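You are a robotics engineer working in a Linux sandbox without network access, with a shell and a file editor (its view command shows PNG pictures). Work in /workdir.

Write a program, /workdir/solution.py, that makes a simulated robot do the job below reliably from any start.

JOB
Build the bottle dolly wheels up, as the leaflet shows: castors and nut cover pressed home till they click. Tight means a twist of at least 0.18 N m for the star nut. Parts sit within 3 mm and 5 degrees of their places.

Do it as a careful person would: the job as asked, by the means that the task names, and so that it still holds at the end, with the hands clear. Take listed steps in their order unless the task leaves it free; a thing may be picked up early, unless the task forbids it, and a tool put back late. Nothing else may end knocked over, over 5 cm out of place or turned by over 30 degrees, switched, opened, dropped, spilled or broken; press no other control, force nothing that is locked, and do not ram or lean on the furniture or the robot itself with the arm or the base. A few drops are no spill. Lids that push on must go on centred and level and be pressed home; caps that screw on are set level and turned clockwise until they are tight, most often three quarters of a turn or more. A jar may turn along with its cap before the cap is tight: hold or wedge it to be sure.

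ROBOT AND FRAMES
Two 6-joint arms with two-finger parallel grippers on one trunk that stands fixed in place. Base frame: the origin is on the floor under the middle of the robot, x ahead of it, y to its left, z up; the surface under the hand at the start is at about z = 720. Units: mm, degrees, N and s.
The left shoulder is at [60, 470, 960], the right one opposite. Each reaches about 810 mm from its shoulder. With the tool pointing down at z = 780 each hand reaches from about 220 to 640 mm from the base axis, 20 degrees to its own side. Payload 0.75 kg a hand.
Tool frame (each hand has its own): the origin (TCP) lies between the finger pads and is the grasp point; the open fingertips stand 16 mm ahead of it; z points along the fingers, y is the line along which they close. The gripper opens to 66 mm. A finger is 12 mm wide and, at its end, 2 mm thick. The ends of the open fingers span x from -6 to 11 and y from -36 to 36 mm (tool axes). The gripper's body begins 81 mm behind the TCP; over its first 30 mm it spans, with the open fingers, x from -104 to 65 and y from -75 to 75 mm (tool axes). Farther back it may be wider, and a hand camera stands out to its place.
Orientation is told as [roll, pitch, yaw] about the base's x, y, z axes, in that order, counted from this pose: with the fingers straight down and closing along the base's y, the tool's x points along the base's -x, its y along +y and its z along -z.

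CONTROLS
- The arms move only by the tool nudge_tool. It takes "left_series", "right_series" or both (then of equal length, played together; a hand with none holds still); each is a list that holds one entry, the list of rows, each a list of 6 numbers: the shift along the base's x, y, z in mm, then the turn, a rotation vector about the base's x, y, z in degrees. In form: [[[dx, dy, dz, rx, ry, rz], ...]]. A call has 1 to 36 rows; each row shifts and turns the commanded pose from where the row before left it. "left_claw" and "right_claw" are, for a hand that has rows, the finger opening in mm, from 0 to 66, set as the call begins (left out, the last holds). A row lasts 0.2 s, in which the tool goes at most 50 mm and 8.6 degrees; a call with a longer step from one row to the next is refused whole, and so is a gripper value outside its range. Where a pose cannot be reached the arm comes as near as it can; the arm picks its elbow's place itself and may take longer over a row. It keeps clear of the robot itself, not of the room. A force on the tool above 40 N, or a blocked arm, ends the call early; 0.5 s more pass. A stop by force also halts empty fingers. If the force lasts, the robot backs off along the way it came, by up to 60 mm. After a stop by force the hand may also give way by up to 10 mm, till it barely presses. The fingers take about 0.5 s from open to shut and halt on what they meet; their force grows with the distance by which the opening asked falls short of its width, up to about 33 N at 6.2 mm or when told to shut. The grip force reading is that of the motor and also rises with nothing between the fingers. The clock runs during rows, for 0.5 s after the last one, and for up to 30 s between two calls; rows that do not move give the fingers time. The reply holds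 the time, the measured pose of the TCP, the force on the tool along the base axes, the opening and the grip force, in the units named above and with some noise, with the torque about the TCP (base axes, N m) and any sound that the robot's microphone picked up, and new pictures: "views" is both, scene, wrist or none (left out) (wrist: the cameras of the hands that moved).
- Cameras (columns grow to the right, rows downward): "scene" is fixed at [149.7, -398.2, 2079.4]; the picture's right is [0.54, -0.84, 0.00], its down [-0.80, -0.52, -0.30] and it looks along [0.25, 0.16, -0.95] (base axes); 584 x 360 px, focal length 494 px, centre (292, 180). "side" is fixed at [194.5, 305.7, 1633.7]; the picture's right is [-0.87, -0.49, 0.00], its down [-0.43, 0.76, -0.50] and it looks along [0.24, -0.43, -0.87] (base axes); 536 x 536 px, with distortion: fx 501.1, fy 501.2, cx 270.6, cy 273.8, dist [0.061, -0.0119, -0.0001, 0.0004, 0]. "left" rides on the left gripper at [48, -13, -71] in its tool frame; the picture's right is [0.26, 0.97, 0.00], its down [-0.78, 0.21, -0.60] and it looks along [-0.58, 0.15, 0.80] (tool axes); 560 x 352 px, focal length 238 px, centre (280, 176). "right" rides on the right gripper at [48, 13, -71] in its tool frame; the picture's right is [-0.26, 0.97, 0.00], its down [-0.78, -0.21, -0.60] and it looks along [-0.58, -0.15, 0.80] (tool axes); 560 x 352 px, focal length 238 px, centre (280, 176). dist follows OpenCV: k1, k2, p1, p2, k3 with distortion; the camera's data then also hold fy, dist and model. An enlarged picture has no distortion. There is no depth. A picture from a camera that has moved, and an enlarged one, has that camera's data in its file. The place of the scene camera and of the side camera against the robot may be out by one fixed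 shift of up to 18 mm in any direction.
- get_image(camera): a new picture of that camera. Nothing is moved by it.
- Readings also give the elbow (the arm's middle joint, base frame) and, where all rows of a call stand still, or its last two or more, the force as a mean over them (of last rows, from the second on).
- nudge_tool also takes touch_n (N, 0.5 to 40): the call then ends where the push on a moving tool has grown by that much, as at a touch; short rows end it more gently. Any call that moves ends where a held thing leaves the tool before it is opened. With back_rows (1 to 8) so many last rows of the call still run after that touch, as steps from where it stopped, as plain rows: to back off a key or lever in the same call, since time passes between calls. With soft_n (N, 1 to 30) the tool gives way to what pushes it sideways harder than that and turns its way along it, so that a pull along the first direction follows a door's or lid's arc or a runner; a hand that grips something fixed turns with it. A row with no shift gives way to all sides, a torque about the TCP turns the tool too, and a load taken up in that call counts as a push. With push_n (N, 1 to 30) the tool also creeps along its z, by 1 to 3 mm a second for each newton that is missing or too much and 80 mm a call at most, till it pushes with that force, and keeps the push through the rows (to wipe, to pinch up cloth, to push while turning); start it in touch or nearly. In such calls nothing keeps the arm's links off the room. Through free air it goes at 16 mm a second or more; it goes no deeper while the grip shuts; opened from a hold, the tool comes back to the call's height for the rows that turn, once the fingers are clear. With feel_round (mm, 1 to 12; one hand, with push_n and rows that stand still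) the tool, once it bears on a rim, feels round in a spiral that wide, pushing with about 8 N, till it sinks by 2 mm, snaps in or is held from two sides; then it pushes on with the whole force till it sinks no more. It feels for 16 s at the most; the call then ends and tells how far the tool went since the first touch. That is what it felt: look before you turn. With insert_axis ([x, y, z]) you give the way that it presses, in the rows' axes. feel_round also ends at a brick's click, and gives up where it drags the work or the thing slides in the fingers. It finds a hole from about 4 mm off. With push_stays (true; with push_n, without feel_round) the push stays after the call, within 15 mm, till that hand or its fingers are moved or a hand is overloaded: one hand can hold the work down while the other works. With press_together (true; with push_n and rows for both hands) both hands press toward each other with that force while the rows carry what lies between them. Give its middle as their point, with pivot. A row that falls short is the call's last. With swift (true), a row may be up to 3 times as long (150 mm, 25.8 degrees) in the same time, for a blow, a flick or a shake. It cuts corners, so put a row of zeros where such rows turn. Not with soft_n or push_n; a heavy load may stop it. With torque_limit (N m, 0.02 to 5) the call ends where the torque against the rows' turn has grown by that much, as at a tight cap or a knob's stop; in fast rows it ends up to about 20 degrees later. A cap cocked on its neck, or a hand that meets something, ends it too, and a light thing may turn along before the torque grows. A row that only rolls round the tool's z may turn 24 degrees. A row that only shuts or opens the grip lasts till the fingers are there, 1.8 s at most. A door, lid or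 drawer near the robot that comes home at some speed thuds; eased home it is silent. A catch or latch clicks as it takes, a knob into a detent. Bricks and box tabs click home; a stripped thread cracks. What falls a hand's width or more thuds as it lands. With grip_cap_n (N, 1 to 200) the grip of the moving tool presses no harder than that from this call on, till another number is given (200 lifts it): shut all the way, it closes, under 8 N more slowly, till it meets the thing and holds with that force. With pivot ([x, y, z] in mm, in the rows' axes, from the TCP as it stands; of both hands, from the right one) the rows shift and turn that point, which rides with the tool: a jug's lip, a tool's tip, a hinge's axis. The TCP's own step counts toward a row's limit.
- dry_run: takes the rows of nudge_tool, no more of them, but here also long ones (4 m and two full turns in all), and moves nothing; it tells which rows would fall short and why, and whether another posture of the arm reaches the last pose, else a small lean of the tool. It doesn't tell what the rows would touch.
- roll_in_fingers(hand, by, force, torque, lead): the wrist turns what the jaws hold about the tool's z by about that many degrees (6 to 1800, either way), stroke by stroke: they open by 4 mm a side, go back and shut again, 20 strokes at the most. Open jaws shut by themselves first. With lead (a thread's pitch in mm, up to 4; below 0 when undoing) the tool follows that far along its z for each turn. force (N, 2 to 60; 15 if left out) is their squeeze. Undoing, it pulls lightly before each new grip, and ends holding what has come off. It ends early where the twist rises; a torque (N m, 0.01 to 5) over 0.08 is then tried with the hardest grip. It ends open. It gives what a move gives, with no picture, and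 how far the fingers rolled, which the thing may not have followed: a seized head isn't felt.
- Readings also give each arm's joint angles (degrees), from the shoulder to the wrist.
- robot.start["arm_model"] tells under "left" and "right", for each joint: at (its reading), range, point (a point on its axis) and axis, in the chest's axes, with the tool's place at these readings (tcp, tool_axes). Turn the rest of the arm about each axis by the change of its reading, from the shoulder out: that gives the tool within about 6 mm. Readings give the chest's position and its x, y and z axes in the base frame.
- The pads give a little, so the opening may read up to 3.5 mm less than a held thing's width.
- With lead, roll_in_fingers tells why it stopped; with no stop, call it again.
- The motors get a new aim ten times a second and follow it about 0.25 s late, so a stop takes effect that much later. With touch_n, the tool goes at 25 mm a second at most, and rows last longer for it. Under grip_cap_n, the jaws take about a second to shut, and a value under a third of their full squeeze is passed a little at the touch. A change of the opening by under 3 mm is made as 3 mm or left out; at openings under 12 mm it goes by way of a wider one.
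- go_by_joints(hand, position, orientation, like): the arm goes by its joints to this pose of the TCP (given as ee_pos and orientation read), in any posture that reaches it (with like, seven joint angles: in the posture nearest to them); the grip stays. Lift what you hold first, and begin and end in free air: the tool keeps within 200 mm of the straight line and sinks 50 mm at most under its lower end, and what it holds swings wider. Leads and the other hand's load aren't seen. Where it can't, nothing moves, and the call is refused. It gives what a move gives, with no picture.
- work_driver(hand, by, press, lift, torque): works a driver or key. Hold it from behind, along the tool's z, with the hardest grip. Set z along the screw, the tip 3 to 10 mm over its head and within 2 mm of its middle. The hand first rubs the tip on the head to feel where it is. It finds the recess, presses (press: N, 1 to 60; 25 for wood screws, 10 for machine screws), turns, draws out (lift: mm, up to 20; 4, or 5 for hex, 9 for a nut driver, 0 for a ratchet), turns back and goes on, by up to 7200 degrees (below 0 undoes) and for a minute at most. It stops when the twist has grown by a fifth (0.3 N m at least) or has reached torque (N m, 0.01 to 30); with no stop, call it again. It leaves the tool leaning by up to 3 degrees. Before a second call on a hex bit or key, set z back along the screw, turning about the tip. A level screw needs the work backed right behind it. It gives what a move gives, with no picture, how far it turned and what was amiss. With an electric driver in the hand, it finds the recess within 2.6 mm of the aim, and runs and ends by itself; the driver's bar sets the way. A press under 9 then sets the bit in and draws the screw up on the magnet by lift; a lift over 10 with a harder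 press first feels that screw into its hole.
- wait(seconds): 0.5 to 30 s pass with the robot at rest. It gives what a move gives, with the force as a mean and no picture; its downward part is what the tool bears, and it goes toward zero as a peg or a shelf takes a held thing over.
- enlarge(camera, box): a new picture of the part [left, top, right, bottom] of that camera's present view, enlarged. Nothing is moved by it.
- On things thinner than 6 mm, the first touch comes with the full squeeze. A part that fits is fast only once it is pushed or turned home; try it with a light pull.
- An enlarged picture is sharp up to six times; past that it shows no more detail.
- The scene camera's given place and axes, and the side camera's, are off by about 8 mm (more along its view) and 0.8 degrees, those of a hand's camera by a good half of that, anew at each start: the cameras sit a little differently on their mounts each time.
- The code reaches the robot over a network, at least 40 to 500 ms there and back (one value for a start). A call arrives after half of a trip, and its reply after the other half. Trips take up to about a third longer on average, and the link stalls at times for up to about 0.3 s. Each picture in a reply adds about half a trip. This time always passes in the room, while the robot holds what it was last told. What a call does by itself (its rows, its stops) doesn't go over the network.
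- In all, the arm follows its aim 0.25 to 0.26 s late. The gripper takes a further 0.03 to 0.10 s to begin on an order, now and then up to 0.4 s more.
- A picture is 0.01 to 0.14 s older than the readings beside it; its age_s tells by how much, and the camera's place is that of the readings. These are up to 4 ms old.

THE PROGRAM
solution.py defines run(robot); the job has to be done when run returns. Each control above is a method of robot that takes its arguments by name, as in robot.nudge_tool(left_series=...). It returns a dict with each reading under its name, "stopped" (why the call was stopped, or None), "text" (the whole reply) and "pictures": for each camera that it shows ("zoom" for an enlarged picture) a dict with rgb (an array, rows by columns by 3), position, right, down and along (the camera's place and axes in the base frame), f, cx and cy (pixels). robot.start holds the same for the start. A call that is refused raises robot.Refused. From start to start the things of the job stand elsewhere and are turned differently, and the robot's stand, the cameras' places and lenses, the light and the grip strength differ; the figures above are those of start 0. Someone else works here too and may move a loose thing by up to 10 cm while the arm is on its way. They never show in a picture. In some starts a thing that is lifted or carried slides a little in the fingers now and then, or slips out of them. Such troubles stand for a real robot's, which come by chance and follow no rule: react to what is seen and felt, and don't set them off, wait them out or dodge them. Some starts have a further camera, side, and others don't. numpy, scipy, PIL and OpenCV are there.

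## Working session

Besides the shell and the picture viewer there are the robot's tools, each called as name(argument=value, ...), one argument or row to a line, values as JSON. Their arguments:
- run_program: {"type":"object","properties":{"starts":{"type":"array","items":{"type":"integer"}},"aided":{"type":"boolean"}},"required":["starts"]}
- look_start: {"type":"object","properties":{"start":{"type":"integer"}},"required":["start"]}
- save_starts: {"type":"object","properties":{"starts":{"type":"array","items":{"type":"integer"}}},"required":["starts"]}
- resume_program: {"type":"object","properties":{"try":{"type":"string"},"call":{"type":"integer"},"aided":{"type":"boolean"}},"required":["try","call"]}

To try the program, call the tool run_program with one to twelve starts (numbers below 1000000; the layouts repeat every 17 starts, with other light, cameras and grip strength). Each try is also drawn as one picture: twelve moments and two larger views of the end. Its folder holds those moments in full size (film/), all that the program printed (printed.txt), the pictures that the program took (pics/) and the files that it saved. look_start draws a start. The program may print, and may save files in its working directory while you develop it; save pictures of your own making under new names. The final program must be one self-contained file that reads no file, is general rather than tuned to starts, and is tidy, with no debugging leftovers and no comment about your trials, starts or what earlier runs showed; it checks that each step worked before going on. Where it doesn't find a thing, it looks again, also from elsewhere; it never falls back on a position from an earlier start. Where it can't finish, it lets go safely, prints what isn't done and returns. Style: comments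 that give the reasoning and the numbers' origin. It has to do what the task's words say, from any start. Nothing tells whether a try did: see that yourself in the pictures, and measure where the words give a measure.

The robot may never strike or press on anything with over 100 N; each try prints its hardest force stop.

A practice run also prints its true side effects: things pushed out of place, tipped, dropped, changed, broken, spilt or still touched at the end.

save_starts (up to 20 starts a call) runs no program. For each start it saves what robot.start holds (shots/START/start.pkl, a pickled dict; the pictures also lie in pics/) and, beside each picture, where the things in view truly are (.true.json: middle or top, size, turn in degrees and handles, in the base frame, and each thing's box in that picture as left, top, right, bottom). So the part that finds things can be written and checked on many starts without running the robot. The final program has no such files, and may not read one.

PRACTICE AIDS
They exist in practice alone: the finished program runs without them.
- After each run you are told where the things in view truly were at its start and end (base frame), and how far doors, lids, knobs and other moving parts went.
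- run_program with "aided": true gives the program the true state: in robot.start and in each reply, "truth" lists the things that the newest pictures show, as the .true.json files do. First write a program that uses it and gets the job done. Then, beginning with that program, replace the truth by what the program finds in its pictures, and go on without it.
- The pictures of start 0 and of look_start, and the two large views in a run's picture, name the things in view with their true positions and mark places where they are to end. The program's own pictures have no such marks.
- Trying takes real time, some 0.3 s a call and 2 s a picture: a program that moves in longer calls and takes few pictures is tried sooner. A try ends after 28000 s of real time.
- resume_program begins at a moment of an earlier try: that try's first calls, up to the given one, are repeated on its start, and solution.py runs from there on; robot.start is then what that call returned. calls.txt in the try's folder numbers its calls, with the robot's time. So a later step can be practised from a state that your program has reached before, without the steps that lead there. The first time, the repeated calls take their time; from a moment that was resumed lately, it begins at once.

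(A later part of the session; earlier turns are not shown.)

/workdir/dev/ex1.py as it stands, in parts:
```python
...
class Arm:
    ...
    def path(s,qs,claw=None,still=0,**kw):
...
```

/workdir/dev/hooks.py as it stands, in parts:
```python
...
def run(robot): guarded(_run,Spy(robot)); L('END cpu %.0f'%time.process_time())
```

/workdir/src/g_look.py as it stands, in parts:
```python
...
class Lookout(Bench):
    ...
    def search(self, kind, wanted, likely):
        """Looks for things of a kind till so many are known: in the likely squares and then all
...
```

```bash
cd /workdir; cat src/e_hand.py
```

```text
# ---------------------------------------------------------------------------------------------
# The arms. Link lengths and joint ranges are those of robot.start["arm_model"].
# ---------------------------------------------------------------------------------------------

SHOULDERS = {'left': np.array([60.0, 470.0, 960.0]), 'right': np.array([60.0, -470.0, 960.0])}
UPPER_ARM, FOREARM_LENGTH, HAND_LENGTH = np.array([60.0, 0.0, 300.0]), 300.0, 199.7
# The ranges less a margin, which also keeps the elbow and the wrist from standing straight.
LOWEST, HIGHEST = np.array([-120, -45, 26, -150, 14, -171]), np.array([120, 67, 150, 150, 120, 171])
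# How far each joint trails its aim because of friction, as measured in free air.
PLAY = np.array([0.22, 0.6, 0.45, 0.14, 0.12, 0.3])
STIFFNESS = np.array([60, 265, 227, 10, 37, 10])  # N m per radian


class Setback(Exception):
    """A step did not work; it may be worth another attempt."""


class NoGrip(Setback):
    """A hand cannot get at a thing as it lies."""


class Lost(Setback):
    """A thing has left the fingers, or is not to be seen near its last place."""

    def __init__(self, thing):
        super().__init__(f'lost track of the {thing.kind.name}')
        self.thing = thing


def forearm(side, q):
    """The forearm's pose, with its origin at the wrist."""
    upper = rz(q[..., 0]) @ ry(q[..., 1])
    lower = upper @ ry(q[..., 2])
    return pose(SHOULDERS[side] + upper @ UPPER_ARM + lower[..., 2] * FOREARM_LENGTH, lower)


def forward(side, q):
    wrist = pose(axes=rz(q[..., 3]) @ ry(q[..., 4]) @ rz(q[..., 5]))
    return forearm(side, q) @ wrist @ pose([0, 0, HAND_LENGTH])


def inverse(side, t):
    """The joint angles, elbow up and wrist bent down, for tool poses. Where a pose is too far,
    the elbow comes out straight, which is outside its range."""
    w = t[..., :3, 3] - t[..., :3, 2] * HAND_LENGTH - SHOULDERS[side]
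    upper, kink = np.linalg.norm(UPPER_ARM), np.arctan2(UPPER_ARM[0], UPPER_ARM[2])
    cosine = (np.sum(w * w, -1) - upper ** 2 - FOREARM_LENGTH ** 2) / (2 * upper * FOREARM_LENGTH)
    bend = np.arccos(np.clip(cosine, -1, 1))
    pitch = (np.arctan2(np.hypot(w[..., 0], w[..., 1]), w[..., 2])
             - np.arctan2(FOREARM_LENGTH * np.sin(bend), upper + FOREARM_LENGTH * np.cos(bend)))
    a, b, c = heading(w), np.degrees(pitch - kink), np.degrees(bend + kink)
    m = np.swapaxes(rz(a) @ ry(b + c), -1, -2) @ t[..., :3, :3]
    return np.stack([a, b, c, heading(m[..., 2]), np.degrees(np.arccos(np.clip(m[..., 2, 2], -1, 1))),
                     heading(m[..., 2, :] * [-1, 1, 1])], -1)


def sag(q):
    """How far its own weight bends the shoulder and the elbow, as measured in free air."""
    upper, lower = np.sin(np.radians([q[1] + 11, q[1] + q[2]]))
    return np.array([0, 0.9 * upper + 0.42 * lower, 0.47 * lower, 0, 0, 0])


def bend(side, q, force):
    """How far beyond a posture the joints must aim for the tool to push with a force there."""
    levers = (forward(side, q + 0.01 * np.eye(6)) - forward(side, q))[:, :3, 3] / np.radians(0.01)
    return np.degrees(levers @ force / 1000 / STIFFNESS)


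def strain(q):
    """A cost for postures near the ends of the joints' ranges; infinite beyond them."""
    room = np.minimum(q - LOWEST, HIGHEST - q) / [10, 8, 16, 30, 20, 12]
    return np.where((room > 0).all(-1), np.sum(np.clip(1 - room, 0, 1) ** 2, -1), np.inf)


class Hand:
    """One arm. q is what its joints read; the true angles are q + offsets, and base is a
    shift that makes it agree with the other arm. aim is the posture that its motors were last
    given, from which the next rows are counted."""

    def __init__(self, robot, side):
        self.robot, self.side = robot, side
        self.offsets, self.base, self.calibrated = np.zeros(6), np.zeros(3), False
        # The thing in the fingers, its pose in the tool's frame and its width between them; the
        # sort of grip, and the one that was meant.
        self.load, self.hold, self.girth, self.grips, self.meant = None, None, 0.0, None, None
        self.clicked = False  # whether a click was heard since it last reached for a thing
        self.lens, self.bias, self.pairs = dict(robot.start['pictures'][side]), np.zeros(3), []
        self.take(robot.start)
        self.reconcile(camera_pose(self.lens))
        self.mount = self.given_mount  # the camera's true pose in the tool's frame
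        self.aim, self.opening = self.q - sag(self.q), self.width

    def take(self, reply):
        """Takes over the readings of a reply."""
        axes = Rotation.from_euler('xyz', reply[self.side + '_orientation'], degrees=True).as_matrix()
        self.reading = pose(reply[self.side + '_ee_pos'], axes @ DOWN_AXES)
        self.read(shifted(self.reading, self.bias))
        self.width = reply[self.side + '_grip_width']
        self.force = np.array(reply[self.side + '_wrist_force'])
        self.moment = np.array(reply[self.side + '_moment'])
        self.stopped = reply.get('stopped')
        self.clicked |= bool(re.search('heard:.*(snap|click)', reply.get('text', '')))

    def read(self, tool):
        self.q = inverse(self.side, tool)
        if self.load:
            self.load.pose = self.tool @ self.hold

    def reconcile(self, camera):
        """The readings and the camera's data tell the tool's place up to 1.5 mm apart, by a fixed and
        level bias. Pairs of both, with the hand turned in several ways, tell that bias from the
        camera's given place on the gripper."""
        self.pairs.append((self.reading[:3, :3], inv(self.reading) @ camera))
        turns, mounts = (np.array(column) for column in zip(*self.pairs))
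        terms = np.vstack([np.c_[turn.T, np.eye(3)] for turn in turns] + [np.diag([0.1, 0.1, 1, 0, 0, 0])])
        self.bias, at = np.split(np.linalg.lstsq(terms, np.r_[mounts[:, :3, 3].ravel(), np.zeros(6)], rcond=None)[0], 2)
        self.given_mount = pose(at, Rotation.from_matrix(mounts[:, :3, :3]).mean().as_matrix())

    @property
    def tool(self):
        return self.tool_at(self.q)

    def tool_at(self, q):
        return shifted(forward(self.side, q + self.offsets), self.base)

    def joints(self, tool):
        return inverse(self.side, shifted(tool, -self.base)) - self.offsets

    def strain(self, tool):
        q = self.joints(tool)
        return np.where(q[..., 2] + self.offsets[2] > 22, strain(q), np.inf)

    def play(self, aims, rest=0, opening=None, **options):
        """Sends the motors through these aims, then holds still for some rows. Returns whether
        all rows ran."""
        poses = forward(self.side, np.array([self.aim, *aims]))
        rows = [np.round(offset(b, a, np.zeros(3)), 4).tolist() for a, b in zip(poses, poses[1:])]
        rows += [[0.0] * 6] * rest
        if opening is not None:
            self.opening = options[self.side + '_claw'] = float(np.clip(opening, 0, 66))
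        for first in range(0, len(rows), 36):
            self.take(self.robot.nudge_tool(**{self.side + '_series': [rows[first:first + 36]]}, **options))
            if self.stopped:  # the robot then aims at where the hand is
                self.aim = self.q
                return False
        self.aim = np.array([self.aim, *aims])[-1]
        return True

    def in_rows(self, aims, pace):
        """These aims with as many more between them as keep the rows within pace mm, and within
        the 8.6 degrees that a row may turn."""
        rows = [self.aim]
        for aim in aims:
            last = rows[-1]
            for count in itertools.count(1):
                part = np.linspace(last, aim, count + 1)
                poses = forward(self.side, part)
                turns = Rotation.from_matrix(poses[1:, :3, :3] @ np.swapaxes(poses[:-1, :3, :3], 1, 2))
                if (np.linalg.norm(np.diff(poses[:, :3, 3], axis=0), axis=1).max() <= pace
                        and np.degrees(turns.magnitude().max()) <= min(8.4, 2 + pace / 3)):
                    break
            rows += list(part[1:])
        return rows[1:]

    def follow(self, path, pace=45.0, rest=0, opening=None):
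        """Goes through these postures in free air, aiming off by each joint's sag and play."""
        aims, last, lead = [], self.q, np.clip((self.aim + sag(self.q) - self.q) / PLAY, -1, 1)
        for q in path:
            lead = np.clip(lead + (q - last) / 0.15, -1, 1)
            aims.append(q - sag(q) + lead * PLAY)
            last = q
        self.check(self.play(self.in_rows(aims, pace), rest, opening))
        # In free air the true aim is near the reading, even where the robot could not follow a row.
        self.aim = np.clip(self.aim, *(self.q - sag(self.q) + side * (3 * PLAY + 0.5) for side in (-1, 1)))

    def check(self, completed):
        if self.load and self.width < self.girth - 6:
            thing, self.load = self.load, None
            self.grip(self.girth + 16)
            raise Lost(thing)
        if not completed:
            raise Setback(f'the {self.side} hand was stopped: {self.stopped}')

    def straight(self, tool, step=25.0):
        """The postures along a straight line from here to a pose."""
        change = offset(tool, self.tool, np.zeros(3))
        count = int(max(np.linalg.norm(change[:3]) / step, np.linalg.norm(change[3:]) / 7)) + 1
        return [self.joints(moved(self.tool, change * k / count, np.zeros(3))) for k in range(1, count + 1)]

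    def shift(self, *steps, pace=8.0, rest=1, **options):
        """Shifts the aim without turning it. Against something, each mm gives about a newton."""
        poses, at = [], forward(self.side, self.aim)
        for step in steps:
            count = int(np.linalg.norm(step) / pace) + 1
            poses += [shifted(at, np.multiply(step, k / count)) for k in range(1, count + 1)]
            at = poses[-1]
        return self.play(inverse(self.side, np.array(poses)), rest, **options)

    def relax(self):
        """Aims at where the hand is, so that it neither pushes nor jumps when it lets go."""
        self.play(self.in_rows([self.q - sag(self.q)], 8.0), 1)

    def press(self, tools, push, pace=6.0, **options):
        """Goes through poses at which something holds the tool up, pushing down with a force.
        Aiming the tool deeper would also tilt it, as the shoulder gives more than the wrist; so
        each joint aims ahead by its own share."""
        aims = [q - sag(q) + bend(self.side, q, -push * UP) for q in self.joints(np.array(tools))]
        return self.play(self.in_rows(aims, pace), 2, **options)

    def axes_of_approach(self, tool, way):
        """Sideways, outward from the shoulder, and way itself, bent a little if that spares
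        the elbow from dragging."""
        outward = unit(forearm(self.side, self.joints(tool))[:3, 3] - SHOULDERS[self.side])
        if abs(way @ outward) < 0.1:
            way = unit(way - outward * (way @ outward))
        return np.array([unit(np.cross(outward, way)), unit(outward - way * (way @ outward)), way])

    def run_up(self, aim, axes):
        """Backs straight off and comes up to an aim. The swerve leaves the waist and the elbow free of
        tension, and the straight part takes up the shoulder's play."""
        stops = [shifted(aim, np.dot([swerve, swerve, -back], axes))
                 for back, swerve in ((22, -5), (22, -5), (16, 1.5), (12, 1.5), (8, 0), (4, 0), (0, 0))]
        here = forward(self.side, self.aim)
        clear = shifted(here, -axes[2] * np.clip(12 - axes[2] @ (aim - here)[:3, 3], 0, 12))
        aims = inverse(self.side, np.array([clear] + stops))
        self.check(self.play([*self.in_rows(aims[:2], 25.0), *aims[2:]]))

    def line_up(self, tool, way, distance, point=(0, 0, 0), within=0.5):
        """Gets ready to move a point of the tool into this pose, along way, from a distance.
        Returns the step that then remains.

        Friction lets the hand stop some mm off, and swallows small corrections or even reverses
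        them. But the same run-up gives the same miss; so the hand repeats its run-up, aiming off
        by the last miss."""
        axes = self.axes_of_approach(tool, way)
        start = shifted(tool, -axes[2] * distance)
        goal = self.joints(start)
        lead = np.clip((goal - self.joints(shifted(start, -8 * axes[2]))) / PLAY, -1, 1) * PLAY
        aim, gain = forward(self.side, goal - sag(goal) + lead), 1.0
        for attempt in range(8):
            self.run_up(aim, axes)
            miss = offset(start, self.tool, point)
            if attempt < 2 and np.linalg.norm(miss[3:]) > 0.9:  # turns go in steps of over half a degree
                aim = moved(aim, miss, point)
            elif np.all(np.abs(axes[:2] @ miss[:3]) < np.array([1, 1.8]) * within * (1 + attempt / 6)):
                break
            else:  # run-ups scatter by 0.4 mm, so later misses count for less
                aim, gain = shifted(aim, gain * miss[:3]), max(0.4, 0.6 * gain)
        if abs(axes[2] @ miss[:3]) < 1.5:  # what was learnt here also serves the next moves
            self.aim = self.aim + 0.7 * (self.q - sag(self.q) + lead - self.aim)
        return axes[2] * (axes[2] @ offset(tool, self.tool, point)[:3])

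    def grip(self, opening):
        self.play([], 1, opening)

    def squared(self, hold):
        """The pads draw a part into their middle and square it to them."""
        point = self.meant[:3, 3]
        return moved(hold, offset(inv(self.meant), hold, point) * [0, 1, 0, 1, 0, 1], point)

    def fingers(self, tool=None, opening=None):
        tool, opening = self.tool if tool is None else tool, self.width if opening is None else opening
        return [(finger, tool @ pose([0, side * opening / 2, 0])) for finger, side in zip(FINGERS, (1, -1))]

    def body(self, q):
        return [(PALM, self.tool_at(q)), (FOREARM, shifted(forearm(self.side, q + self.offsets), self.base))]

    def picture(self, points):
        """A picture from this hand's camera, enlarged about these points. Its data tell the
        present pose."""
        data = enlarged(self.robot, self.side, self.lens, self.tool @ self.mount, points)
        if not self.calibrated:
            self.reconcile(camera_pose(data))
        self.read(camera_pose(data) @ inv(self.given_mount))
        return Picture(data, self.tool @ self.mount, self.fingers())


def enlarged(robot, name, lens, camera, points):
    """The part of a camera's view that holds these points. Enlarged pictures are free of
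    distortion and stay sharp up to six times."""
    size, v = np.array(lens['rgb'].shape[1::-1], float), place(inv(camera), points)
    pixels = np.clip(v[:, :2] / np.maximum(v[:, 2:], 5) * lens['f'] + [lens['cx'], lens['cy']], 0, size)
    half = size / 2 * np.clip(np.max(np.ptp(pixels, axis=0) / size), 1 / 6, 1)
    middle = np.clip((pixels.min(0) + pixels.max(0)) / 2, half, size - half)
    reply = robot.enlarge(camera=name, box=np.r_[middle - half, middle + half].round(1).tolist())
    return dict(reply['pictures']['zoom'], white=lens.get('white'))
```

```bash
cd /workdir; cat dev/lg.sh; cat > /tmp/tw.py <<'E'
import subprocess,glob,re,os
for r in sorted(glob.glob('/workdir/runs/05[0-2]_start*')+glob.glob('/workdir/runs/049_start*')):
    b=os.path.basename(r)
    t=subprocess.run(f'W=140 dev/lg.sh {b}',shell=True,capture_output=True,text=True,cwd='/workdir').stdout.split('\n')
    i=[k for k,l in enumerate(t) if 'STEP add clamp' in l]; j=[k for k,l in enumerate(t) if 'STEP add star' in l]
    if not i or not j: continue
    out=[];on=False
    for l in t[i[0]:j[0]]:
        if ' mis ' in l: 
            on=True; z=re.findall(r'[-\d.]+',l.split('mis')[1])[2]; cur=[f'z{z}:']
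        elif 'let_go' in l and on: out.append(' '.join(cur)); on=False
        elif on:
            m=re.search(r' r \d+ -> .*M \[(.*?)\]',l)
            if m: cur.append('%d'%round(100*float(m.group(1).split(',')[2])))
    print(b[-8:],' | '.join(out))
E
python3 /tmp/tw.py
```

```text
#!/bin/bash
# lg.sh RUNPREFIX FROM TO [exclude-regex]
d=$(ls -d /workdir/runs/$1* | tail -1)
awk -F'[][ ]' -v a=${2:-0} -v b=${3:-99999} '$2>=a && $2<=b' $d/dev.log | sed 's/  */ /g; s/ px\/mm.*//; s/^\[\([0-9]*\) [0-9]*\]/\1/; s/nudge \(. [0-9]*\) \[[^]]*\]/\1/' | grep -Ev "${4:-shifted|t_hub|^[0-9]* . 7 }" | cut -c1-${W:-130}
start102 z9.26: 9 14 | z7.86: 10 11 8 6 14 9 17 19 | z5.81: 10 9 12 10 9 10 15 15 | z3.34: 15 16 13 10 7 7 10 11 | z1.1: 13 18 77
start104 z8.78: 6 9 | z6.92: 12 11 11 5 10 11 8 10 | z5.48: 6 10 10 12 8 9 9 10 | z3.47: 9 11 8 8 9 8 11 11 | z0.48: 7 21 75
start105 z7.57: 6 9 | z7.04: 3 7 7 13 6 9 13 9 | z5.62: 10 12 4 9 9 8 9 9 | z3.24: 7 15 12 8 7 8 6 7 | z1.25: 10 19 50 49
start107 z7.77: 7 6 | z7.25: 5 8 5 3 13 11 10 6 | z5.01: 8 9 6 6 8 7 9 11 | z3.07: 11 5 6 8 9 6 7 8 | z0.61: 5 21 78
start108 z8.84: 14 10 | z7.62: 8 7 4 7 12 11 8 14 | z5.48: 15 11 6 11 11 7 10 8 | z3.36: 9 14 7 5 10 8 11 13 | z1.06: 15 12 71
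start109 z7.51: 9 6 | z7.39: 7 6 4 6 7 7 11 11 | z5.53: 6 9 6 1 7 9 5 7 | z3.07: 7 5 8 5 7 3 7 7 | z0.92: 7 27 63 79
start110 z7.93: 5 13 | z7.89: 3 11 5 8 8 9 10 11 | z5.65: 9 7 7 7 6 7 7 11 | z3.52: 14 11 7 3 7 10 11 12 | z1.38: 10 19 75
start111 z8.14: 8 11 | z8.4: 10 13 8 8 10 12 11 12 | z6.23: 7 11 4 11 10 9 13 10 | z3.82: 8 9 10 8 11 7 13 11 | z0.72: 11 17 93
start112 z9.03: 10 8 | z7.62: 9 4 10 7 11 7 13 7 | z5.81: 12 7 10 7 8 11 8 10 | z3.07: 6 8 9 9 7 15 10 14 | z0.77: 9 10 56 50
start114 z7.82: 15 11 | z7.37: 9 2 6 8 10 9 11 11 | z5.25: 8 9 8 9 -2 8 11 9 | z2.78: 4 7 4 4 7 10 6 9 | z0.65: 8 21 65 81
start115 z7.75: 8 10 | z7.48: 6 13 6 10 12 11 7 12 | z5.27: 11 9 15 4 6 10 5 9 | z3.05: 7 8 10 9 9 10 5 11 | z0.09: 11 12 53 97
start117 z8.24: 9 12 | z7.13: 5 9 5 5 9 13 7 10 | z5.34: 14 14 4 6 8 9 12 12 | z3.18: 8 4 9 10 7 6 10 11 | z0.68: 9 12 87
start119 z7.96: 14 8 | z7.4: 9 14 9 9 15 15 9 14 | z5.36: 10 12 10 13 9 12 12 12 | z3.04: 16 15 9 7 11 8 7 13 | z1.09: 11 30 38 64 29 59 95
start120 z8.28: 11 9 | z7.02: 5 12 8 13 10 14 11 10 | z5.18: 13 12 11 9 8 11 10 10 | z3.01: 12 8 9 9 5 12 12 11 | z0.75: 8 27 64 87
start122 z8.36: 7 13 | z7.45: 7 6 9 9 7 11 12 12 | z5.72: 8 12 7 6 3 9 9 9 | z3.: 10 12 6 6 9 8 11 8 | z1.1: 9 29 13 69
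start123 z8.5: 5 10 | z7.78: 8 14 12 5 15 7 9 10 | z5.61: 13 13 8 12 9 12 9 11 | z3.48: 7 11 11 11 8 9 14 14 | z0.79: 15 13 43 70
start126 z7.65: 5 4 | z7.42: 7 7 7 1 7 2 4 5 | z5.64: 11 8 3 2 4 7 6 11 | z3.34: 9 9 5 5 0 5 5 10 | z1.31: 5 27 56 84
start127 z7.84: 2 9 | z7.54: 8 7 7 3 8 12 8 9 | z5.25: 12 9 4 7 11 7 10 8 | z2.85: 8 10 8 6 8 9 13 11 | z0.92: 10 18 45 72
start129 z8.2: 7 7 | z7.61: 6 9 7 9 9 13 12 11 | z5.75: 13 8 11 9 9 11 13 11 | z3.34: 10 8 9 9 4 8 13 12 | z1.18: 11 17 59 58
start130 z7.58: 8 10 | z7.11: 9 13 11 13 13 13 16 13 | z5.19: 16 10 9 8 12 14 12 12 | z2.95: 12 13 12 9 10 12 14 11 | z1.08: 13 34 44 61 81
start133 z8.62: 5 11 | z7.45: 9 7 7 5 3 9 10 6 | z4.71: 11 10 8 9 12 4 8 2 | z3.31: 9 12 8 5 4 3 4 13 | z0.82: 10 18 56 84
start134 z8.19: 9 7 | z7.7: 11 5 8 7 10 10 12 12 | z5.33: 7 9 6 8 11 12 11 8 | z3.25: 11 12 8 5 9 16 11 10 | z1.44: 12 31 53 77
start135 z7.82: 11 9 | z6.92: 7 10 7 3 9 10 11 12 | z4.89: 11 10 8 5 9 10 9 13 | z3.23: 7 10 9 7 8 9 11 10 | z0.72: 10 29 66 75
```

```bash
cd /workdir; sed -n 236,290p src/i_handle.py; cat src/f_bench.py
```

```text
            poses = pose(places[:, None], turns[((turns @ pointing.T)[:, 2] < -0.35).all(1)]).reshape(-1, 4, 4)
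            tools, takes = poses @ inv(giver.hold), poses @ grips.tools[j]
            costs = (fares[j] + (poses[:, 2, 3] - TABLE) / 120 + giver.strain(tools) + giver.strain(backed(tools, 45))
                     + taker.strain(takes) + taker.strain(backed(takes, 80)))
            options += [(costs[k], giver.joints(tools[k]), takes[k], grips.tools[j]) for k in cheapest(costs, 400)]
        for _, q, take, grip in sorted(options, key=lambda option: option[0]):
            if (self.room(giver, q) >= ROOM and self.room(taker, taker.joints(take), grips.opening) >= ROOM
                    and self.clear_at(taker, take, [grips.opening], [giver.load], giver.body(q)) > 4):
                return q, grip
        raise Setback('the hands cannot meet')

    def hand_over(self, giver, grips, target):
        """Passes the load to the other hand, by one of the grips with which that gets to the target."""
        taker, thing, ends = self.other(giver), giver.load, target @ grips.tools
        later = 2 * (taker.strain(ends) + taker.strain(shifted(ends, 50 * UP)))
        for _ in range(3):
            self.park(taker)
            posture, grip = self.meeting(giver, taker, grips.only(zip(grips.tools, grips.costs + later)))
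            self.go(giver, posture, 2)
            # The arms may disagree by some mm up here, so the taker goes by its own looks.
            self.go(taker, taker.joints(backed(thing.pose @ grip, 75)), 2, grips.opening)
            if not self.locate(taker, thing):
                giver.grip(0)
                giver.check(True)
                raise Setback(f'the {thing.kind.name} is not to be seen in the {giver.side} hand')
            take = thing.pose @ grip  # it may hang so that the hands have to meet otherwise
            if (max(taker.strain(take), taker.strain(backed(take, 75))) < 1.2
                    and self.clear_at(taker, take, [grips.opening], [thing]) > 0):
                break
        self.reach_for(taker, thing, grips, grip)
        self.close_on(taker, thing, grips, grip)
        giver.load = None
        self.let_go(giver)
        self.park(giver)

    def put_down(self, hand, targets):
        """Sets the load on the table or a tray, at the handiest of the targets."""
        thing, tools = hand.load, np.reshape(targets, (-1, 4, 4)) @ inv(hand.hold)
        costs = hand.strain(tools) + hand.strain(shifted(tools, 40 * UP)) + 0.1 * travel_time(hand.joints(tools), hand.q)
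        best = next((k for k in cheapest(costs, 40) if self.clear_at(hand, tools[k], [hand.girth + 12]) > -2), None)
        if best is None:
            raise Setback(f'there is no room to put down the {thing.kind.name}')
        self.go(hand, hand.joints(shifted(tools[best], 30 * UP)))
        hand.check(hand.shift(hand.line_up(shifted(tools[best], -3 * UP), -UP, 9, within=2.0), pace=3))
        self.let_go(hand)
        thing.pose = pose([*thing.pose[:2, 3], targets[best][2, 3]], targets[best][:3, :3])

    def drag(self, hand, thing, grips):
        """With the fingertips on its top, draws a thing out of a corner to where it can be gripped."""
        start, tips, options = thing.pose, ON_TOP[thing.kind], []
        for step in prism(circle(18, step=30)[1:], 0, 0)[:12]:
            thing.pose = shifted(start, step)
            options += [(choice[0], tuple(step)) for choice in [self.choose(hand, thing, grips)] if choice]
        thing.pose = start
        choice = self.choose(hand, thing, tips)


# ---------------------------------------------------------------------------------------------
# The bench: what is known to be where, and moving the hands among it.
# ---------------------------------------------------------------------------------------------

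PARKED = {'left': np.array([40.0, -25, 115, 0, 80, 0]), 'right': np.array([-40.0, -25, 115, 0, 80, 0])}
ROOM = 20.0  # kept free in travel, where the hand lags and cuts corners


class Thing:
    def __init__(self, kind, where):
        self.kind, self.shape, self.pose = kind, kind.shape, where
        self.source = where  # from where it was last picked up
        self.stray = False  # whether it has fallen or been moved, and may lie in the way
        self.failed = []  # grips that did not work on it

    @property
    def centre(self):
        return place(self.pose, self.shape.centre)

    @property
    def tilt(self):
        return angle_between(self.pose[:3, 2], UP)

    @property
    def at_rest(self):
        """The pose, levelled if the thing can only stand on the table."""
        if self.kind in (TRAY, RACK, HUB) or self.kind.name == 'dolly':
            return pose([*self.pose[:2, 3], TABLE], rz(heading(self.pose[:3, 0])))
        return self.pose

    def surround(self, reach):
        """Points that span the thing and this much round it."""
        corners = box((-reach, reach), (-reach, reach), (0,))
        return (place(self.pose, self.shape.hull)[:, None] + corners).reshape(-1, 3)


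def cheapest(costs, count):
    """The indices of the lowest costs, without infinite ones."""
    return np.argsort(costs, None)[:min(count, np.isfinite(costs).sum())]


def travel_time(a, b):
    """Roughly, in seconds: the wrist turns by 42 degrees a second, the big joints by 25."""
    return np.max(np.abs(a - b) / [25, 25, 30, 42, 42, 42], -1)


class Bench:
    def __init__(self, robot):
        self.robot = robot
        self.left, self.right = Hand(robot, 'left'), Hand(robot, 'right')
        self.things = []
        self.wall, self.first_x = None, None  # the leaflet's pose, and how far off the hub was found
        # Until the parts are known, the hands keep above the tallest: a castor in its block.
        self.floor = TABLE + 78

    def other(self, hand):
        return self.left if hand is self.right else self.right

    def all(self, kind):
        return [thing for thing in self.things if thing.kind is kind]

    def obstacles(self, hand, ignore=()):
        other = self.other(hand)
        fixed = [(ROBOT_DECK, pose())] + ([] if self.wall is None else [(WALL, self.wall)])
        return ([(t.shape, t.pose) for t in self.things if t is not hand.load and t not in ignore]
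                + fixed + other.fingers() + other.body(other.q))

    def gap(self, parts, obstacles, limit=ROOM):
        """The least distance of these (shape, pose) pairs from the table and the obstacles."""
        points = np.vstack([place(where, shape.skin) for shape, where in parts])
        limit = min(limit, points[:, 2].min() - self.floor)
        for shape, where in obstacles:
            if any(np.linalg.norm(place(at, part.centre) - place(where, shape.centre))
                   < part.radius + shape.radius + limit for part, at in parts):
                limit = shape.distance(place(inv(where), points), limit)
        return limit

    def room(self, hand, q, opening=None, ignore=(), loaded=True):
        tool = hand.tool_at(q)
        parts = hand.fingers(tool, opening) + hand.body(q)
        if loaded and hand.load:
            parts.append((hand.load.shape, tool @ hand.hold))
        return self.gap(parts, self.obstacles(hand, ignore))

    def passes(self, hand, stops, opening, room):
        """Whether the way through these postures has so much room, except near its tight ends."""
        path = np.vstack([np.linspace(a, b, int(travel_time(a, b) * 10) + 2)[1:] for a, b in zip(stops, stops[1:])])
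        tips = hand.tool_at(path)[:, :3, 3]
        needed = np.full(len(path), room - 0.1)
        for end in (stops[0], stops[-1]):
            away = np.linalg.norm(tips - hand.tool_at(end)[:3, 3], axis=1)
            needed = np.minimum(needed, self.room(hand, end, opening) - 2 + away * room / 100)
        return all(self.room(hand, q, opening) >= least for q, least in zip(path, needed))

    def detours(self, hand, goal):
        def raised(q, height, ahead=0):
            tool = hand.tool_at(q)
            inward = unit((SHOULDERS[hand.side] - tool[:3, 3]) * [1, 1, 0])
            ways = [shifted(tool, height * (UP + share * inward) + [ahead, 0, 0]) for share in (0, 0.3, 0.7)]
            return [hand.joints(way) for way in ways if np.isfinite(hand.strain(way))][:1]

        yield []
        for height, ahead in ((30, 0), (70, 0), (30, 40), (130, 0), (90, 70), (200, 0)):
            up, down = raised(hand.q, height, ahead), raised(goal, height, ahead)
            yield from (up, down, up + down)
        yield raised(hand.q, 100) + [PARKED[hand.side]] + raised(goal, 100)

    def go(self, hand, goal, rest=0, opening=None):
        """Takes a hand to a posture by the shortest way that is free; slowly, if it is tight."""
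        widest = max(hand.width, opening or 0)
        for room, pace in ((ROOM, 45), (ROOM / 3, 15)):
            for stops in self.detours(hand, goal):
                if self.passes(hand, [hand.q, *stops, goal], widest, room):
                    return hand.follow([*stops, goal], pace, rest, opening)
        raise Setback(f'the {hand.side} hand has no free way')

    def park(self, *hands):
        for hand in hands:
            if travel_time(hand.q, PARKED[hand.side]) > 0.2:
                self.go(hand, PARKED[hand.side])
```

```bash
cd /workdir; cat src/g_look.py; for r in runs/052_start*; do echo == $r; grep -E 'SETBACK' $r/dev.log | cut -c1-150; done
```

```text
# ---------------------------------------------------------------------------------------------
# Looking for things: first with the scene camera, then closely with a hand's.
# ---------------------------------------------------------------------------------------------

# The tool's turns that are tried for a look. What lies ahead on the tool's axis shows between the
# fingertips.
VIEW_AXES = np.array([rz(yaw) @ ry(lean) @ rx(roll) @ DOWN_AXES for yaw in range(-180, 180, 15)
                      for lean in range(-48, 37, 12) for roll in range(-30, 31, 15)])
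# Doubts about a pose, along and about the base's axes: of a thing that may lie anyhow, and of one
# that stands flat.
LOOSE, STANDING = np.array([10, 10, 6, 10, 10, 15.0]), np.array([10, 10, 3, 1, 1, 15.0])
# Squares (x, y, reach) that cover the table as far as the hands can get.
FIELD = [(x, y, 135) for y in (-530, -260, 10, 280) for x in (340, 610)]
# The share of a thing's edges that must be in view to find it, and to follow it from a known pose.
LEAST_SEEN, GLIMPSE = 0.25, 0.008


def convincing(sighting, least_seen=LEAST_SEEN, bar=0.78):
    """Right fits bear out some 75 % of the edges, wrong ones 55 % at the most."""
    return sighting.edges + sighting.colour / 4 > bar and sighting.colour > 0.3 and sighting.seen > least_seen


class Lookout(Bench):
    def __init__(self, robot):
        super().__init__(robot)
        self.lens = dict(robot.start['pictures']['scene'])
        self.scene = camera_pose(self.lens)

    def overhead(self, points):
        """A picture from the scene camera, enlarged about these points."""
        data = enlarged(self.robot, 'scene', self.lens, self.scene, points)
        hands = [part for hand in (self.left, self.right) for part in hand.body(hand.q) + hand.fingers()]
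        return Picture(data, self.scene, hands + [(ROBOT_DECK, pose())])

    def in_the_way(self, picture, centre, radius, subject=None):
        """The known things that may hide some of a ball from the camera, and the other hand."""
        eye = picture.pose[:3, 3]
        farther = max(self.left, self.right, key=lambda hand: np.linalg.norm((hand.tool @ hand.mount)[:3, 3] - eye))
        return [(shape, where) for shape, where in [(t.shape, t.pose) for t in self.things if t is not subject]
                + farther.fingers() + farther.body(farther.q) + [(ROBOT_DECK, pose())]
                if np.linalg.norm(np.cross(place(where, shape.centre) - centre, unit(eye - centre))) < shape.radius + radius]

    def vacant(self, shape, where, subject=None):
        """Whether a shape could be there, without being in the table or in a known thing."""
        core = place(where, thinned(shape.skin - 2 * shape.skin_normals, 200))
        near = [t for t in self.things if t is not subject and t.kind not in (TRAY, RACK)
                and np.linalg.norm(t.centre - place(where, shape.centre)) < t.shape.radius + shape.radius]
        return (core[:, 2].min() > TABLE - 6
                and all(np.mean(t.shape.depth(place(inv(t.pose), core)) > 0) < 0.15 for t in near))

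    def explained(self, picture, point):
        """Whether what the picture shows at a point is a known part, before or behind it."""
        eye = picture.pose[:3, 3]
        beyond = point + 60 * unit(point - eye)
        return any(t.shape.hides(place(inv(t.pose), eye), place(inv(t.pose), [beyond]))[0]
                   for t in self.things if t.kind not in (TRAY, RACK))

    def examine(self, picture, shape, guesses, spread, subject=None, capture=4.0, free=False, least_seen=LEAST_SEEN):
        """The best fit from some guessed poses; with free, of those clear of all other things."""
        def best_of(starts, spread, best):
            for where in starts:
                view = picture.behind(self.in_the_way(picture, place(where, shape.centre), shape.radius, subject))
                sighting = fit(view, shape, where, spread, capture=capture)
                if (sighting.score > best.score and sighting.seen > least_seen
                        and (not free or self.vacant(shape, sighting.pose, subject))):
                    best = sighting
            return best

        found = best_of(guesses, spread, Sighting(pose()))
        if shape is CASTOR.shape and subject not in (self.left.load, self.right.load) and place(found.pose, AXLE)[2] > TABLE + 51:
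            # Only an upright castor has its wheel so high. From above the wheel hides the fork, which
            # alone would tell that.
            upright = [pose(place(found.pose, AXLE), rz(heading(found.pose[:3, 1]) + turn)) @ pose(-AXLE) for turn in (-90, 90)]
            upright = best_of(upright, np.minimum(spread, STANDING), Sighting(pose()))
            found = upright if upright.score > found.score - 0.02 else found
        if shape is ARM.shape and free and found.edges > 0.4:
            # Only its ends tell which way round an arm lies, and which way up.
            found = best_of([found.pose @ turned(pose(), 180 * axis, (0, 0, 16.1)) for axis in np.eye(3)], spread, found)
        return found

    def doubt(self, picture, kind, stances):
        """The scene camera is too far off to tell a thing's height, or a slight tilt."""
        loose = kind is CASTOR or any(s[2, 2] < 0.99 for s in stances)
        distant = [1, 1, 0.1, 1, 1, 1] if loose else [1, 1, 0.1, 0.05, 0.05, 1]
        return (LOOSE if loose else STANDING) * (distant if picture.pose is self.scene else 1)

    def identify(self, picture, thing, reach, stances):
        """Searches round a thing's place for it, in all these stances."""
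        shape, spread, guesses = thing.shape, self.doubt(picture, thing.kind, stances), []
        capture = [6, 6, 6, 20, 20, 20 if shape.radius < 50 else 5]  # from how far off a fit gets there
        for _, where in sweep(picture, shape, stances, thing.centre, reach, 3)[:200]:
            apart = (offset(where, guess, shape.centre) for guess in guesses)
            if (len(guesses) < 8 and all(np.linalg.norm(a / capture) > 1 for a in apart)
                    and self.vacant(shape, where, thing)):
                guesses.append(where)
        best = self.examine(picture, shape, guesses, spread, thing, free=True)
        for _ in range(3 * (spread[3] > 1)):  # a fair fit may lie beside a good one
            if 0.42 < best.edges < 0.68:
                guesses = [moved(best.pose, np.r_[0, 0, 0, turn], shape.centre)
                           for turn in np.vstack([np.eye(3), -np.eye(3)]) * 14]
                best = max(best, self.examine(picture, shape, guesses, spread, thing, free=True),
                           key=lambda s: s.score)
        return best

    def recognise(self, picture, thing, reach, rare):
        """Rare stances come last, as some have so few edges that they fit too easily."""
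        best = self.identify(picture, thing, reach, thing.kind.usual)
        if rare and thing.kind.rare and not convincing(best):
            best = max(best, self.identify(picture, thing, reach, thing.kind.rare), key=lambda s: s.score)
        return best

    def spot(self, eye, kind, square, wanted, rare=False):
        """Up to so many new things of a kind in a square (x, y, reach), in pictures from an eye.
        A wide picture only proposes places; a close picture of each decides."""
        centre, reach = np.array([*square[:2], TABLE + 20]), square[2]
        around = reach + kind.shape.radius
        picture = eye(centre + box((-around, around), (-around, around), (0,)))
        found, tried, stances = [], [], kind.usual + kind.rare * rare
        few = stances if len(stances) < 200 else stances[:24] + stances[24::5]
        for score, where in sweep(picture, kind.shape, few, centre, reach, wanted + 3):
            thing = Thing(kind, where)
            if score < 0.4 or len(found) == wanted or len(tried) == wanted + 4:
                break
            if (thing.centre[0] > 180 and all(np.linalg.norm(thing.centre - t) > 25 for t in tried)
                    and self.vacant(kind.shape, where) and not self.explained(picture, thing.centre)):
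                tried.append(thing.centre)
                sighting = self.recognise(eye(thing.surround(30)), thing, 25, rare)
                if convincing(sighting, 0.45):
                    thing.pose = sighting.pose
                    found.append(thing)
                    self.things.append(thing)
        return found

    def locate(self, hand, thing, thorough=False):
        """Corrects a thing's pose from where the hand is, and returns whether it was found. It
        is expected at its last place, but it may have turned, or someone may have moved it by up
        to 10 cm. A small share of something as big as the dolly is enough to follow it."""
        if thing is self.other(hand).load:
            return self.locate_held(hand, thing)
        kind, picture, guess = thing.kind, hand.picture(thing.surround(15)), thing.at_rest
        spread = LOOSE if thing.tilt > 5 else STANDING
        least_seen = LEAST_SEEN if thing.shape.radius < 80 else 0.08
        best = self.examine(picture, thing.shape, [guess], spread, thing, least_seen=least_seen)
        as_it_lay = [turned(guess, turn * UP, thing.centre) for turn in range(-36, 37, 6)]
        for reach, anyhow in ((20, False), (20, True), (110, True)):
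            if convincing(best, least_seen) and not (thorough and reach == 20):
                break
            picture = picture if reach == 20 else hand.picture(thing.surround(reach))
            found = (self.recognise(picture, thing, reach, thorough and reach == 20) if anyhow
                     else self.identify(picture, thing, reach, as_it_lay))
            best = max(best, found, key=lambda s: s.score)
        if convincing(best, least_seen):
            thing.pose = kind.nearest_twin(best.pose, thing.pose)
        return convincing(best, least_seen)

    def locate_held(self, hand, castor):
        """Finds a castor that the other hand holds by its stem. It may have drooped and rolled
        between the pads, and their own camera sees next to nothing of it."""
        holder, stem = self.other(hand), place(castor.pose, STEM / 3 * UP)
        picture = hand.picture(np.vstack([castor.surround(15) + side * 25 * UP for side in (1, -1)]))
        for droops, rolls in ((range(-20, 21, 10), (0,)), (range(-45, 46, 15), range(-50, 51, 25))):
            guesses = [turned(castor.pose @ pose(axes=rz(roll)), droop * holder.tool[:3, 1], stem)
                       for droop in droops for roll in rolls]
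            sighting = self.examine(picture, castor.shape, guesses, (7, 7, 7, 5, 5, 5), castor, 6)
            if convincing(sighting):
                castor.pose, holder.hold = sighting.pose, inv(holder.tool) @ sighting.pose
                return True
        return False

    def locate_neighbours(self, hand, thing, correction):
        """Corrects the poses of what the fingers have to miss when they go for a thing. They may
        need the same correction as the thing itself did."""
        picture = hand.picture(thing.surround(70))
        for other in self.things:
            if other is not thing and other.shape.distance(place(inv(other.pose), [thing.centre]), 70) < 70:
                tray = other.kind in (TRAY, RACK)
                guesses = [other.at_rest]
                if 2 < np.linalg.norm(correction) < 20:
                    guesses.append(shifted(other.at_rest, correction))
                spread = (4, 4, 1, 0.1, 0.1, 1) if tray else (3,) * 6
                sighting = self.examine(picture, other.shape, guesses, spread, other, least_seen=0.12 if tray else LEAST_SEEN)
                if convincing(sighting) or tray and sighting.edges > 0.5:
                    other.pose = sighting.pose
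                if tray:  # its height counts only against the thing, which stands in it or beside it
                    inside = (np.abs(place(inv(other.pose), thing.centre)) < other.shape.hull.max(0))[:2].all()
                    error = place(thing.pose, thing.shape.hull)[:, 2].min() - inside * TRAY_FLOOR - other.pose[2, 3]
                    other.pose = shifted(other.pose, (abs(error) < 7) * error * UP)

    def inspect(self, hand, thing, thorough=False):
        """Goes to look at a thing, if need be from two sides, and returns whether it was found."""
        first, before = None, thing.centre
        for _ in range(2):
            self.view(hand, thing.centre, 60 + 0.7 * thing.shape.radius, first)
            if self.locate(hand, thing, thorough):
                self.locate_neighbours(hand, thing, (thing.centre - before) * [1, 1, 0])
                return True
            first = hand.q
        return False

    def nearer_hand(self, point):
        return self.left if point[1] > 0 and self.left.calibrated else self.right

    def search(self, kind, wanted, likely):
        """Looks for things of a kind till so many are known: in the likely squares and then all
        over the table, with the scene camera and then with the hands' cameras."""
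        everywhere = sorted(FIELD, key=lambda square: np.hypot(*np.subtract(square[:2], likely[0][:2])))
        for squares, by_hand in itertools.product((likely, everywhere), (False, True)):
            for square in squares:
                missing = wanted - len(self.all(kind))
                if missing <= 0:
                    return
                hand = self.nearer_hand(square)
                if by_hand:
                    self.park(self.other(hand))
                    try:
                        self.view(hand, np.array([*square[:2], TABLE]), 300)
                    except Setback:
                        continue
                else:
                    self.park(self.left, self.right)
                self.spot(hand.picture if by_hand else self.overhead, kind, square, missing, by_hand or squares is everywhere)
        if len(self.all(kind)) < wanted:
            raise Setback(f'a {kind.name} is nowhere in sight')

    def viewpoints(self, hand, point, back):
        """Postures for a look at a point from about back mm ahead of the fingers, the best first:
        steep, unstrained, near at hand, and with nothing in the line of sight."""
        backs = np.repeat([back, 1.5 * back, 2.2 * back], len(VIEW_AXES))
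        axes = np.tile(VIEW_AXES, (3, 1, 1))
        # The free view spans 30 degrees, from along the tool's axis to the fingertips.
        aside = hand.mount[0, 3] - np.tan(np.radians(15)) * (backs - hand.mount[2, 3])
        tools = pose(point - backs[:, None] * axes[:, :, 2] - aside[:, None] * axes[:, :, 0], axes)
        postures, eyes = hand.joints(tools), (tools @ hand.mount)[:, :3, 3]
        costs = (hand.strain(tools) + (angle_between(eyes - point, UP) / 25) ** 2
                 + 0.4 * travel_time(postures, hand.q) + 3 * (backs / back - 1))
        for k in cheapest(costs, 300):
            if self.room(hand, postures[k], 66) >= ROOM:
                yield postures[k]

    def view(self, hand, point, back, unlike=None):
        """Takes a hand where it sees a point, from another side than from the posture unlike."""
        for q in self.viewpoints(hand, point, back):
            if unlike is None or angle_between(*((hand.tool_at(p) @ hand.mount)[:3, 3] - point for p in (q, unlike))) > 20:
                return self.go(hand, q, 2, None if hand.load else 66)
        raise Setback(f'the {hand.side} hand cannot get a view')
== runs/052_start119
[300 542] SETBACK the left hand finds no grip on the arm
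[435 753] SETBACK the arm would not go onto its seat
[777 1370] SETBACK the castor was not where it had been
[789 1398] SETBACK lost track of the castor
[851 1538] SETBACK the castor was not where it had been
[868 1568] SETBACK no castor can be gripped as it lies
[903 1631] SETBACK the right hand finds no grip on the castor
[923 1667] SETBACK the castor was not where it had been
== runs/052_start120
[112 170] SETBACK the hub was moved while the hand looked at it
== runs/052_start122
== runs/052_start123
[581 911] SETBACK the fingers did not get hold of the castor
== runs/052_start126
== runs/052_start127
[113 202] SETBACK lost track of the arm
== runs/052_start129
[262 443] SETBACK the left hand finds no grip on the arm
[342 577] SETBACK the left hand finds no grip on the arm
[421 704] SETBACK the clamp plate was not where it had been
== runs/052_start130
[274 433] SETBACK the left hand finds no grip on the arm
== runs/052_start132
[232 396] SETBACK lost track of the dolly
[252 434] SETBACK lost track of the dolly
[276 481] SETBACK lost track of the dolly
[293 511] SETBACK lost track of the dolly
[519 913] SETBACK lost track of the star nut
[548 960] SETBACK lost track of the dolly
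[584 1045] SETBACK a dolly is nowhere in sight
[621 1121] SETBACK a dolly is nowhere in sight
[656 1195] SETBACK a dolly is nowhere in sight
[690 1266] SETBACK a dolly is nowhere in sight
[725 1339] SETBACK a dolly is nowhere in sight
[761 1412] SETBACK a dolly is nowhere in sight
[797 1486] SETBACK a dolly is nowhere in sight
[832 1557] SETBACK a dolly is nowhere in sight
[835 1566] SETBACK the right hand was stopped: stopped in row 8 (right hand): the force on the tool passed its limit at 41 N (the readings are from af
== runs/052_start133
== runs/052_start134
[414 660] SETBACK the left hand finds no grip on the arm
[848 1349] SETBACK the right hand finds no grip on the castor
== runs/052_start135
[327 497] SETBACK the left hand finds no grip on the arm
```

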